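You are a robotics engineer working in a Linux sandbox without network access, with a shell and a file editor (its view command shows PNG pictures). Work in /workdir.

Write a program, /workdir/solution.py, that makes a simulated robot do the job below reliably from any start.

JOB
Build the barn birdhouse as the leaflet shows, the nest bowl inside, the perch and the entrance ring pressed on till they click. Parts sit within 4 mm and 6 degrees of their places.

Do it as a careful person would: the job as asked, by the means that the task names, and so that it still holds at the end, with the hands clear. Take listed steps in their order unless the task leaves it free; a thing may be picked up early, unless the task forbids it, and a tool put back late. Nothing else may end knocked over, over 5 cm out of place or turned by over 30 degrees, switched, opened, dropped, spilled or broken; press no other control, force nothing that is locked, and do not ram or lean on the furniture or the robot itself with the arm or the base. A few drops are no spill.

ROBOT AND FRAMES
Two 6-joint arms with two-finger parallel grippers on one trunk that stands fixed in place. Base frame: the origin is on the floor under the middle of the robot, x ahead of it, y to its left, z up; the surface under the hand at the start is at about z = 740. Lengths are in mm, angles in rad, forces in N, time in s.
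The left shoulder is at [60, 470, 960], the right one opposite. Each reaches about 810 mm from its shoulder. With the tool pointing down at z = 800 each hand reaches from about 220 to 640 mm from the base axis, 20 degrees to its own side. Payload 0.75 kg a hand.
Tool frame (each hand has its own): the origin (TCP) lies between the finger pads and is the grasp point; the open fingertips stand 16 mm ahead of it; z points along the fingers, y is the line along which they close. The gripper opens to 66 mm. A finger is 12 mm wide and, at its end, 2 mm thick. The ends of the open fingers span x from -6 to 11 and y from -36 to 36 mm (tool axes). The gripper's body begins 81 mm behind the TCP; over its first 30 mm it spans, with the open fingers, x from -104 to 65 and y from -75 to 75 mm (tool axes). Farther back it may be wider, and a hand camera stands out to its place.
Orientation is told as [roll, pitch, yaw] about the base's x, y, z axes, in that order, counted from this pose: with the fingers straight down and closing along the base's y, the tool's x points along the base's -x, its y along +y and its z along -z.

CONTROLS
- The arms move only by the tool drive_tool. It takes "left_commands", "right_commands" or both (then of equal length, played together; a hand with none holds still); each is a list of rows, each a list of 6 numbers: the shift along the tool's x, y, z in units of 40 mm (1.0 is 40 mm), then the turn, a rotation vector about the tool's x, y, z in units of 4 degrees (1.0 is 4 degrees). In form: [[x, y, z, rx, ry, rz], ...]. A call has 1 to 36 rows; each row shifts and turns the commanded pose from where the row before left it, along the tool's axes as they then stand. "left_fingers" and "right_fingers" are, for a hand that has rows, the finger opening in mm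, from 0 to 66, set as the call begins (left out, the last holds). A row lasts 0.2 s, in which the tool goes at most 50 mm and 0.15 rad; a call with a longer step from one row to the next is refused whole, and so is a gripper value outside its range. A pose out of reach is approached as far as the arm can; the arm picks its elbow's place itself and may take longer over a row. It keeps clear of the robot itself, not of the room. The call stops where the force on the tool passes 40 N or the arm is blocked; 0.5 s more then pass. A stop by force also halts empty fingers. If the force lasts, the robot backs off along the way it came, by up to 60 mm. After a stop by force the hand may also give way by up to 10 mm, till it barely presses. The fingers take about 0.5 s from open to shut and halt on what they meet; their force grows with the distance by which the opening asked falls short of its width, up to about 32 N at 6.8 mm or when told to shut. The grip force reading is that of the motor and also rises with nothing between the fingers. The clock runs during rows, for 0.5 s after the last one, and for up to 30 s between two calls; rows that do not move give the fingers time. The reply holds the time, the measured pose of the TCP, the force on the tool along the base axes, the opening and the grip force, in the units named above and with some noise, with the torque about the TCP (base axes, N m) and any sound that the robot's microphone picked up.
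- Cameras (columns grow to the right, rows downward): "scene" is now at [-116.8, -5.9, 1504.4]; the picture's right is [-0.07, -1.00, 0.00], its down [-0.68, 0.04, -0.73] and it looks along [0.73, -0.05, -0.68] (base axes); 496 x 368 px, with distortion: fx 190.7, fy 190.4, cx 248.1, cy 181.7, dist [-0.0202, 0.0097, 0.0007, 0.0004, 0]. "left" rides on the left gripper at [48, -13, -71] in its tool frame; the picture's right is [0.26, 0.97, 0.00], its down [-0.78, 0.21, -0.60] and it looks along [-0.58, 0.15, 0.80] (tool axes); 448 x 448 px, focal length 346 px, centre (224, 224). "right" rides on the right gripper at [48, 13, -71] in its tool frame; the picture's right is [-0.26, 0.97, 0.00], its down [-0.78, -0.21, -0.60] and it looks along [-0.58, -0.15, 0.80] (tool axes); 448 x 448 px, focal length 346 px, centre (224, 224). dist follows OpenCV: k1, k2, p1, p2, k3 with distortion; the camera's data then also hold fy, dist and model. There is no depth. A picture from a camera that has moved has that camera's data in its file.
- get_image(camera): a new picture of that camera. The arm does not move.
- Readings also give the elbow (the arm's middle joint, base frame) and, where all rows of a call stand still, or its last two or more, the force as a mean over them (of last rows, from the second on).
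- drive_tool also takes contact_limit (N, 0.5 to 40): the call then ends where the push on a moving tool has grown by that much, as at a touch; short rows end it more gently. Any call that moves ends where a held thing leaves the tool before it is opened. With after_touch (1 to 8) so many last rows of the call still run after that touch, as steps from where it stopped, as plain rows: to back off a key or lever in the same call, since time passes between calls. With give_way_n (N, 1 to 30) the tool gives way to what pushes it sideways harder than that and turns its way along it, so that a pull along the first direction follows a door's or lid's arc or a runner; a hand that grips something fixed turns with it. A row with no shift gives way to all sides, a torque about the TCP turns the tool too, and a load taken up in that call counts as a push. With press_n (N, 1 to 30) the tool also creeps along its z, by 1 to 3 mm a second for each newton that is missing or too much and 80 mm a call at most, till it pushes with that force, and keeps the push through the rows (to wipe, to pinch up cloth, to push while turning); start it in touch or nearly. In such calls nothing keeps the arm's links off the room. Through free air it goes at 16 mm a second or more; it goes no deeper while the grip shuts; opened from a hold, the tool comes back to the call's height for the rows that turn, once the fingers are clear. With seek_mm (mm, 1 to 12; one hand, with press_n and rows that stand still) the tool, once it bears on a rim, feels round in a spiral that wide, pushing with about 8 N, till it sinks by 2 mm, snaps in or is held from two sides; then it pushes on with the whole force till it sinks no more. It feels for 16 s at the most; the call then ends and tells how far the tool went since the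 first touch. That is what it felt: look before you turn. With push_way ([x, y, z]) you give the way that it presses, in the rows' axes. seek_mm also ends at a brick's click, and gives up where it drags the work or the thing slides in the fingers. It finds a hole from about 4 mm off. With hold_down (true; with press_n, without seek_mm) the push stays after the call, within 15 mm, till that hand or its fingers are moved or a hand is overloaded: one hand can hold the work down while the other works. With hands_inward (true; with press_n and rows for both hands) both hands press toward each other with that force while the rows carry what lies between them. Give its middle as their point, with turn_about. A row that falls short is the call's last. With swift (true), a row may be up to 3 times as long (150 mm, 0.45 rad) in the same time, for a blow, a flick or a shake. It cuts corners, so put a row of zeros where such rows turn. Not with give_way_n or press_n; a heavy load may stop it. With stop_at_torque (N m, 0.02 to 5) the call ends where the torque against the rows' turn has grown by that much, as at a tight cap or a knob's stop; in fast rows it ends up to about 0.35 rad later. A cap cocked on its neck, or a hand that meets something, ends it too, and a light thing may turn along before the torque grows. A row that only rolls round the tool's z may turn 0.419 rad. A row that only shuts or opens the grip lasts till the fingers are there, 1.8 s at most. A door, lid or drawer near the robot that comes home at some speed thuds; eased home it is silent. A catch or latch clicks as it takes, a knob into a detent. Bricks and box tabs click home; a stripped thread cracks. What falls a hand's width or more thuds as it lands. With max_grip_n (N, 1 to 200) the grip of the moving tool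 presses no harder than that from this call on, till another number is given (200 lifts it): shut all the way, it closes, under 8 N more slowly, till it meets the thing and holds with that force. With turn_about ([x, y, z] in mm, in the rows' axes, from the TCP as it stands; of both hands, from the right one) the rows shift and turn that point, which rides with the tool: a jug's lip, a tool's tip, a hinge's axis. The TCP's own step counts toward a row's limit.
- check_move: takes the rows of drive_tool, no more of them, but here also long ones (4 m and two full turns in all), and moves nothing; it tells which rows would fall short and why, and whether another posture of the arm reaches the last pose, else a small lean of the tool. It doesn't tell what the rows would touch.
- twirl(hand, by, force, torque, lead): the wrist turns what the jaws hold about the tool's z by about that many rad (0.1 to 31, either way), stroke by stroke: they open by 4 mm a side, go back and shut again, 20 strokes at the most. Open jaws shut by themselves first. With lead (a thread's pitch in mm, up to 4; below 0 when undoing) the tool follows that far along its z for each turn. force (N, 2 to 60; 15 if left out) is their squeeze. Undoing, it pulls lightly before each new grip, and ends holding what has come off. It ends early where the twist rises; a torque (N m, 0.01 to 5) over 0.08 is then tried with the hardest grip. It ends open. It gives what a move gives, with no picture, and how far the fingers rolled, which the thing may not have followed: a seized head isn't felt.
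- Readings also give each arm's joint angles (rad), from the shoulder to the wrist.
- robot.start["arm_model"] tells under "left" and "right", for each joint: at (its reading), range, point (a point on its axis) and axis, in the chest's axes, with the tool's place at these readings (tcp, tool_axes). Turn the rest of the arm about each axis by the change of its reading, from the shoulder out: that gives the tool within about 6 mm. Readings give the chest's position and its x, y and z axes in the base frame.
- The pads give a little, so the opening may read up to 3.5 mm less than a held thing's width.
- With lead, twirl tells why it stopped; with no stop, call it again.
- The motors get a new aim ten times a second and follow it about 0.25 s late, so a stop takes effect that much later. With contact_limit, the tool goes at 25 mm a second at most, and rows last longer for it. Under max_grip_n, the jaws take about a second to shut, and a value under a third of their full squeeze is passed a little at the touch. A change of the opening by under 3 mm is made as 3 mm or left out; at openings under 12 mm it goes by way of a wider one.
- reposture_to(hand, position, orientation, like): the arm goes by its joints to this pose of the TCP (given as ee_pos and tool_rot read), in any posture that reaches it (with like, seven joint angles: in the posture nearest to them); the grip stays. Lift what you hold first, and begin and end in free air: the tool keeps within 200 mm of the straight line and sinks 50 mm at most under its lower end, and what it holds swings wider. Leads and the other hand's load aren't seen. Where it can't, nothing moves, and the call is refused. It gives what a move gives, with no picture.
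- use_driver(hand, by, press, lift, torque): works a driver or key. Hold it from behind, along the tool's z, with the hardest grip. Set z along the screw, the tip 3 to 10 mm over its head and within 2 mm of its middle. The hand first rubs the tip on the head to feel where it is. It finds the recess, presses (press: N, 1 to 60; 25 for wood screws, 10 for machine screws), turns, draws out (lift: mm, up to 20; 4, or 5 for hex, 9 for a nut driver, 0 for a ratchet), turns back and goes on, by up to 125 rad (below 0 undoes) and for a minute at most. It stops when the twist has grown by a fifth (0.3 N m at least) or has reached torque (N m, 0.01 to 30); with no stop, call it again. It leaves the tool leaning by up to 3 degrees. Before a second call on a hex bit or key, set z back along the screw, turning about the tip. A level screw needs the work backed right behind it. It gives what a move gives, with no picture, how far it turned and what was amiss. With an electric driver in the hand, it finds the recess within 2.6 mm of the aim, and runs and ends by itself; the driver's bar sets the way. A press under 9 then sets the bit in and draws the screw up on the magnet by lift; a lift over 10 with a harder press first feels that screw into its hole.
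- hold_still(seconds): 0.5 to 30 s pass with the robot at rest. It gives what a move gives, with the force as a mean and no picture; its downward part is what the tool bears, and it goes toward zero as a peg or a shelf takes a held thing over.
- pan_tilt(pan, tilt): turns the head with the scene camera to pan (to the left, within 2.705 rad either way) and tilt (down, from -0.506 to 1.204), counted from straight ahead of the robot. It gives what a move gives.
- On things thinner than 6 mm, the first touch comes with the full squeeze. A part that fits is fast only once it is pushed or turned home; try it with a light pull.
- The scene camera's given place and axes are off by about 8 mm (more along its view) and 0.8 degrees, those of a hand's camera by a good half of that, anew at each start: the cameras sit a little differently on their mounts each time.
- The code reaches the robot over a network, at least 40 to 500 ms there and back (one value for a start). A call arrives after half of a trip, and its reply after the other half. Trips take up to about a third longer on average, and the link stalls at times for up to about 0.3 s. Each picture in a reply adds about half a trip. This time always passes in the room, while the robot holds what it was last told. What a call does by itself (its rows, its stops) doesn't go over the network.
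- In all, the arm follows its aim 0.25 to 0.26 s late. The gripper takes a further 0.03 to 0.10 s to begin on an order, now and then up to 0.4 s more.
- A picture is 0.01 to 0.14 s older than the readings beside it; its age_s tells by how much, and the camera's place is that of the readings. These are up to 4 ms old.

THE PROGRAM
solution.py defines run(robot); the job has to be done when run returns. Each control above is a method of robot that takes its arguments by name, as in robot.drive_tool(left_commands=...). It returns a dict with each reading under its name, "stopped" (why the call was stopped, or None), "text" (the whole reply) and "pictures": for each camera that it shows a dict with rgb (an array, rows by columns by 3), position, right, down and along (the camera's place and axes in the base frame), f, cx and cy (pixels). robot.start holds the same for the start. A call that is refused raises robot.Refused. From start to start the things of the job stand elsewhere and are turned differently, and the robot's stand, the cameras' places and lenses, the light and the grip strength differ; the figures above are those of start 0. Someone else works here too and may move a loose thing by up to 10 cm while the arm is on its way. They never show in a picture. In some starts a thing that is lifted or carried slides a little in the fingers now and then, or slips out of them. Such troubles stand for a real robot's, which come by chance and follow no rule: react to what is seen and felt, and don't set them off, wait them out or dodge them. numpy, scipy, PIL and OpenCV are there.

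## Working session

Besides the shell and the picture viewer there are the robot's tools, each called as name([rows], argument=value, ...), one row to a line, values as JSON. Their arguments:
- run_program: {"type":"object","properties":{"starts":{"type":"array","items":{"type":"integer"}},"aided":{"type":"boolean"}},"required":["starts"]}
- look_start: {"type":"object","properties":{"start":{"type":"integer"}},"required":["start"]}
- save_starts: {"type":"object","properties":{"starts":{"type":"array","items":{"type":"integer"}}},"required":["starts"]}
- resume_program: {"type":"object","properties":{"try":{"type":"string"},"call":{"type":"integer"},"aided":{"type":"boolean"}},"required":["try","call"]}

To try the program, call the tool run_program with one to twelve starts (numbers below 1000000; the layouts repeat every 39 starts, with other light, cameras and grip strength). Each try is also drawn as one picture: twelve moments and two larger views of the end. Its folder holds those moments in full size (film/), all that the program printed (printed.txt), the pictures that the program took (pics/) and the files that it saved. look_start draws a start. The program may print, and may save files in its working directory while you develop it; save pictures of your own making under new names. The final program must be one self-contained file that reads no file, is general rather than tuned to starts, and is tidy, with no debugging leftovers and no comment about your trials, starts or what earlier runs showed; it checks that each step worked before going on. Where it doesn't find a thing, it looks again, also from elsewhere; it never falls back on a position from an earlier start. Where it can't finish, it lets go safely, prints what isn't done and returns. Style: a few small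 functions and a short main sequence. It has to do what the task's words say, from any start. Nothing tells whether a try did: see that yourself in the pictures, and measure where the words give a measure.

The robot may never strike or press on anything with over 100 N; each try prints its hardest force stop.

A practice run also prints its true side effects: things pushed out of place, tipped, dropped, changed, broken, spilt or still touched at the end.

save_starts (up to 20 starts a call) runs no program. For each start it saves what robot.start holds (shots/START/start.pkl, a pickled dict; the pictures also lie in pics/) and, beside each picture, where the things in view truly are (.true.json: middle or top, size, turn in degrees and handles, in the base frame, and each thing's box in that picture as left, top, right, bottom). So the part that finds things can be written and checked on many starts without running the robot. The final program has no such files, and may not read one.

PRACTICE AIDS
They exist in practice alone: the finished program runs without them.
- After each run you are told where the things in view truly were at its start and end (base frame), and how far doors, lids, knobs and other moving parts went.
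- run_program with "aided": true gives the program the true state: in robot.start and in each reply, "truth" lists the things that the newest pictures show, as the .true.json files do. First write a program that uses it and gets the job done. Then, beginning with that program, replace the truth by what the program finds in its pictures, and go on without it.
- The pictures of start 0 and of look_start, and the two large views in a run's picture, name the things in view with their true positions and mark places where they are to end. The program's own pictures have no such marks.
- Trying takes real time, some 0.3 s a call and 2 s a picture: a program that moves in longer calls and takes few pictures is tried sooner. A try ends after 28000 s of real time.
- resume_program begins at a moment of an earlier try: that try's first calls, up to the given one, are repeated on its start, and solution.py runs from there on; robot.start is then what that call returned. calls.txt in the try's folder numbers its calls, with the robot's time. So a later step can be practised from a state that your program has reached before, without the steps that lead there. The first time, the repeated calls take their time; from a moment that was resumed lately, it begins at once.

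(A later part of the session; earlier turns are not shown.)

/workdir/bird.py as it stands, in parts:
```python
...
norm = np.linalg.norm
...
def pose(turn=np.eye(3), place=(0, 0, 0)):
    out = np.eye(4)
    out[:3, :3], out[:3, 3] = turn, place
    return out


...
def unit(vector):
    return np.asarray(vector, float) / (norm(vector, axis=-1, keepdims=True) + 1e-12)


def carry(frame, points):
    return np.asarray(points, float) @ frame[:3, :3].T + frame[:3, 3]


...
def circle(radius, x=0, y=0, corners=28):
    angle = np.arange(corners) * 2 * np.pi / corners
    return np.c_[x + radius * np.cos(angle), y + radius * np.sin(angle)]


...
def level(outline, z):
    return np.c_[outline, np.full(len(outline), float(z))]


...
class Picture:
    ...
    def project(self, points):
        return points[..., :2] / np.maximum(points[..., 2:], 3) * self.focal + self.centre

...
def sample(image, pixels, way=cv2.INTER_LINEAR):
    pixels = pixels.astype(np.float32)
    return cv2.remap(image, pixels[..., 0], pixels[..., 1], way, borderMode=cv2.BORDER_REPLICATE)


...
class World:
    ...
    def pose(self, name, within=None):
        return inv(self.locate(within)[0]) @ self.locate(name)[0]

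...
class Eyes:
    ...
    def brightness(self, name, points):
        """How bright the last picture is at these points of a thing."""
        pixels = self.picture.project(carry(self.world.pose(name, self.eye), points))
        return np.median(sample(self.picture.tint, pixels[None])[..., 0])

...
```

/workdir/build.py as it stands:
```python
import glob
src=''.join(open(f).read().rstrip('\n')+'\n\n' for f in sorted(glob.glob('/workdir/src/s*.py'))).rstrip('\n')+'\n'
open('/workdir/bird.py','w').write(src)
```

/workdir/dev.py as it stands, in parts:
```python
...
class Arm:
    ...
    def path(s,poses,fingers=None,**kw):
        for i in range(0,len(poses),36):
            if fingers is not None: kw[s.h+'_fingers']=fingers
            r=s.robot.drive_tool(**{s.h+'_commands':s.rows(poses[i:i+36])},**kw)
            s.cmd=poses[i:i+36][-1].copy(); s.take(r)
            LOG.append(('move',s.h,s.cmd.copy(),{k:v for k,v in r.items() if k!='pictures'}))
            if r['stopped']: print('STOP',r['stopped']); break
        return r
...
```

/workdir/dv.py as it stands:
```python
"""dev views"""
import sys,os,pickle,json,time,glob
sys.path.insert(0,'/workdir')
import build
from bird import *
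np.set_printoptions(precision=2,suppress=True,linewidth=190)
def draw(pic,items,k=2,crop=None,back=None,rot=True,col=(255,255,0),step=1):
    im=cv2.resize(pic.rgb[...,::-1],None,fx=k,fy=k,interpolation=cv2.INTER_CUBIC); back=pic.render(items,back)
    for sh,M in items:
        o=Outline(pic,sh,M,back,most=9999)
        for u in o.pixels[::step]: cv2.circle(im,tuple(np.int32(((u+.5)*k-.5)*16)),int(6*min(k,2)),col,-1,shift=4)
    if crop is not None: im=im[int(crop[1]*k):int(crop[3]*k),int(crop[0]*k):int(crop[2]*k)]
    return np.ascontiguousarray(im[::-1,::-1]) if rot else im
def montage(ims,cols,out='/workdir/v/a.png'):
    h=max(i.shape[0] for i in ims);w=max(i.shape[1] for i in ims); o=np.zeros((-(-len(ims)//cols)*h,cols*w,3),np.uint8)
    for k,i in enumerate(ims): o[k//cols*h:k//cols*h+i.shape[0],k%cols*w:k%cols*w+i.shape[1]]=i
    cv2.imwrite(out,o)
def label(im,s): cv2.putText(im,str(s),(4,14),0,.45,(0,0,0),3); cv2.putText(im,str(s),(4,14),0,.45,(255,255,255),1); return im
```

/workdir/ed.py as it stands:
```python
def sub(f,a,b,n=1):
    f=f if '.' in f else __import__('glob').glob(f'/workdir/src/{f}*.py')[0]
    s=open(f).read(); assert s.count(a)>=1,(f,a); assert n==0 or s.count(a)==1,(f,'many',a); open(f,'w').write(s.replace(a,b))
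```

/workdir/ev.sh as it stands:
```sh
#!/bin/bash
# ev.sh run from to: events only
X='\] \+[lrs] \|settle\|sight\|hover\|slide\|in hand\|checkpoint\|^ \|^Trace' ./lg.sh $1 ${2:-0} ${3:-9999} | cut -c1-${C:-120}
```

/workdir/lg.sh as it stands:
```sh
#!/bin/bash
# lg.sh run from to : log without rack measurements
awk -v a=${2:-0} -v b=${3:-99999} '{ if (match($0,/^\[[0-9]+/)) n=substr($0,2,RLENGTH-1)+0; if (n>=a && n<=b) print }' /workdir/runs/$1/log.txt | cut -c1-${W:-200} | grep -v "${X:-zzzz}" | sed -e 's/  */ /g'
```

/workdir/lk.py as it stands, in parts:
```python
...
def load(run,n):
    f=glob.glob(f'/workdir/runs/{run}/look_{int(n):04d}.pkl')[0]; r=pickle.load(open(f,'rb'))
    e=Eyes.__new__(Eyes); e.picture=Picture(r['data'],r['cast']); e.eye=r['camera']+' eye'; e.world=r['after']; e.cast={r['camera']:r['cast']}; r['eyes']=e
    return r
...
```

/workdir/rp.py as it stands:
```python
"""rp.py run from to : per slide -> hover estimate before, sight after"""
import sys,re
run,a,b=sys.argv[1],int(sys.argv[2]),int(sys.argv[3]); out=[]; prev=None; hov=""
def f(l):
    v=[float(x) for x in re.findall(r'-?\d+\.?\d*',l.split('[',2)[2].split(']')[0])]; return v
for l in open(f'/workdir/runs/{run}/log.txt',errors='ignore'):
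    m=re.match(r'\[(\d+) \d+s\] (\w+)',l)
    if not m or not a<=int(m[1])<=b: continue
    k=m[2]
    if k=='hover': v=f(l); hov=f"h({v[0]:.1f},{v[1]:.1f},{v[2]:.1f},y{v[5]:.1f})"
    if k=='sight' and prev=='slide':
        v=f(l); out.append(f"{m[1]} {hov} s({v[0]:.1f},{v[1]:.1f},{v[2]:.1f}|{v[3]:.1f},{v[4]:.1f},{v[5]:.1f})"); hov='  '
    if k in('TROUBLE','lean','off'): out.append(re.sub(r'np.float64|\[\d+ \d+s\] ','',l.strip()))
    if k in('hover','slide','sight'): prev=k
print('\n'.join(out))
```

View /workdir/v/a.png

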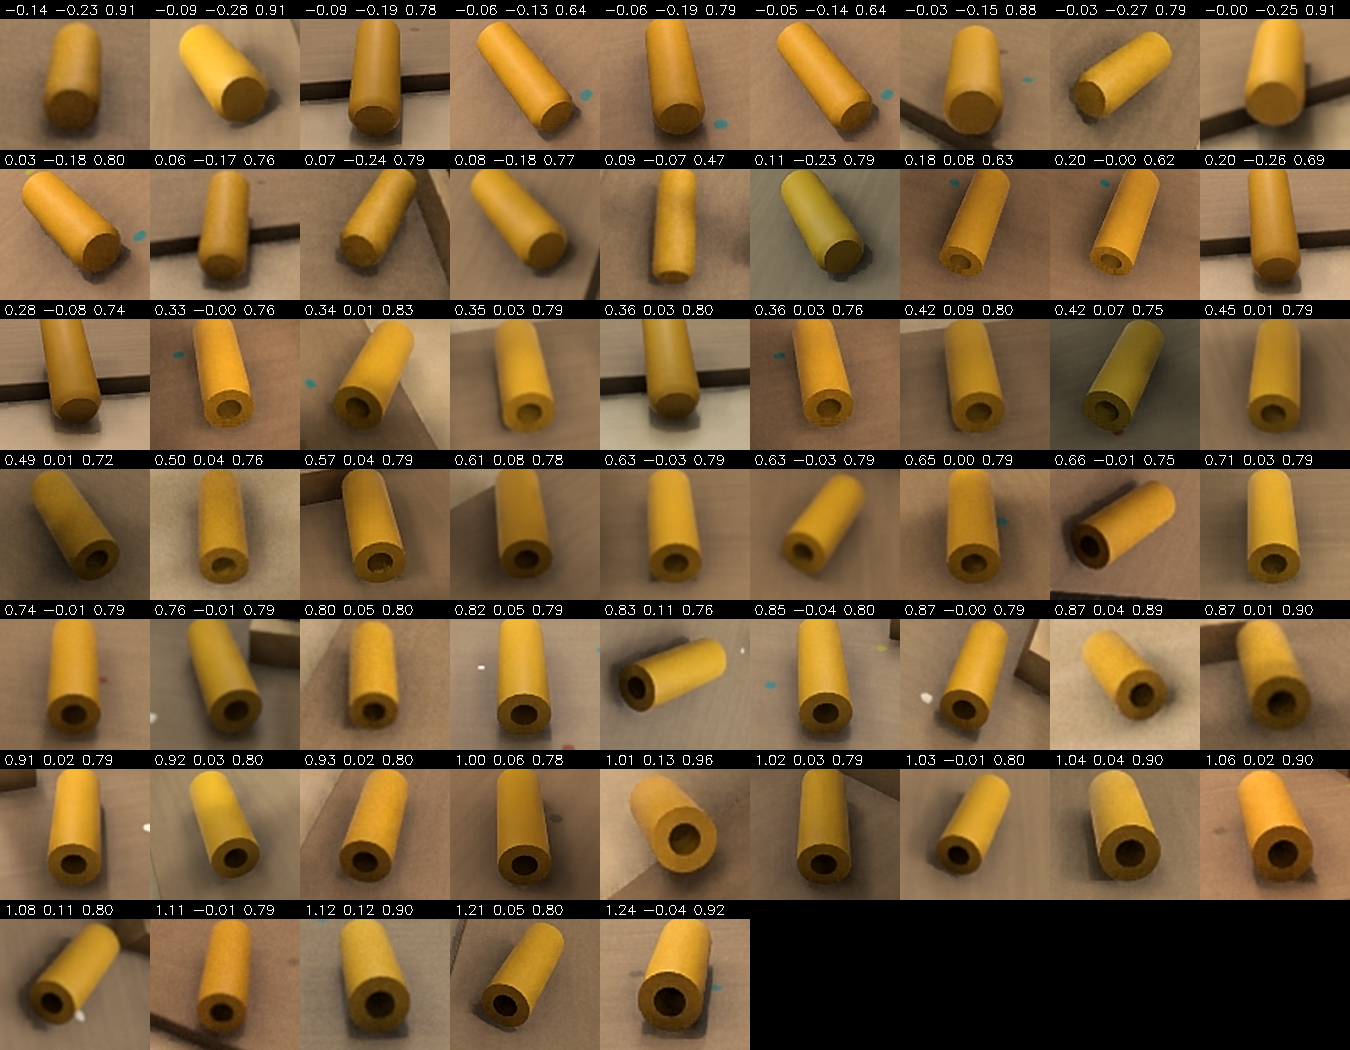

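```bash
cd /workdir && cat > t22.py <<'EOF'
from lk import *
import re,bird
bird.log=lambda *a:None
rows=[]
for d in sorted(glob.glob('runs/029*')+glob.glob('runs/03*')):
    for l in open(d+'/log.txt',errors='ignore'):
        m=re.match(r'\[(\d+) \d+s\] orient perch',l)
        if not m or not os.path.exists(f'{d}/look_{int(m[1]):04d}.pkl'): continue
        r=load(d[5:],m[1]); e=r['eyes']; w=e.world
        if 'perch' not in w.parent: continue
        M=w.pose('perch',e.eye); toward=unit(inv(M)[:3,3])[2]
        if abs(toward)<.45: continue
        rows.append((e.picture,M,np.sign(toward)))
def tone(row,r,z,q):
    pic,M,end=row; px=pic.project(carry(M,level(circle(r),end*(18+z))))
    return np.percentile(sample(pic.tint,px[None])[...,0],q)
def feat(row,R,q,r,p,zs=np.arange(-3,3.1,.5)): return max(tone(row,R,z,q)-tone(row,r,z,p) for z in zs)
f=np.array([feat(r,4.7,20,1.6,60) for r in rows]); o=np.argsort(f); closed=np.zeros(len(rows),bool); closed[o[list(range(15))+[17,18,22]]]=True
res=[]
for R,q,r,p in itertools.product((3.9,4.1,4.3,4.6),(0,10,25),(1.2,2,2.4),(30,60)):
    f=np.array([feat(x,R,q,r,p) for x in rows]); res.append((np.sort(f[~closed])[:3].mean()-np.sort(f[closed])[-3:].mean(),R,q,r,p,np.sort(f[closed])[-4:],np.sort(f[~closed])[:6]))
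for x in sorted(res,key=lambda x:-x[0])[:8]: print(*x)
EOF
python t22.py
```

```text
0.074094534 3.9 25 2.4 30 [0.12 0.2  0.25 0.27] [0.23 0.32 0.39 0.43 0.5  0.5 ]
0.07030107 3.9 10 2.4 30 [0.08 0.15 0.17 0.25] [0.19 0.28 0.32 0.38 0.44 0.45]
0.07003847 4.1 0 2.4 30 [0.08 0.1  0.13 0.21] [0.09 0.23 0.33 0.36 0.39 0.41]
0.06890924 3.9 0 2.4 30 [0.06 0.08 0.13 0.2 ] [0.1  0.22 0.3  0.36 0.4  0.41]
0.068440765 4.1 10 2.4 30 [0.12 0.17 0.18 0.28] [0.19 0.28 0.36 0.38 0.44 0.46]
0.061569452 4.1 25 2.4 30 [0.15 0.21 0.25 0.31] [0.24 0.32 0.41 0.42 0.51 0.51]
0.050025865 4.3 0 2.4 30 [0.12 0.14 0.14 0.24] [0.1  0.25 0.32 0.35 0.39 0.41]
0.04328099 4.1 0 2 30 [0.08 0.11 0.15 0.24] [0.09 0.21 0.33 0.35 0.38 0.4 ]
```

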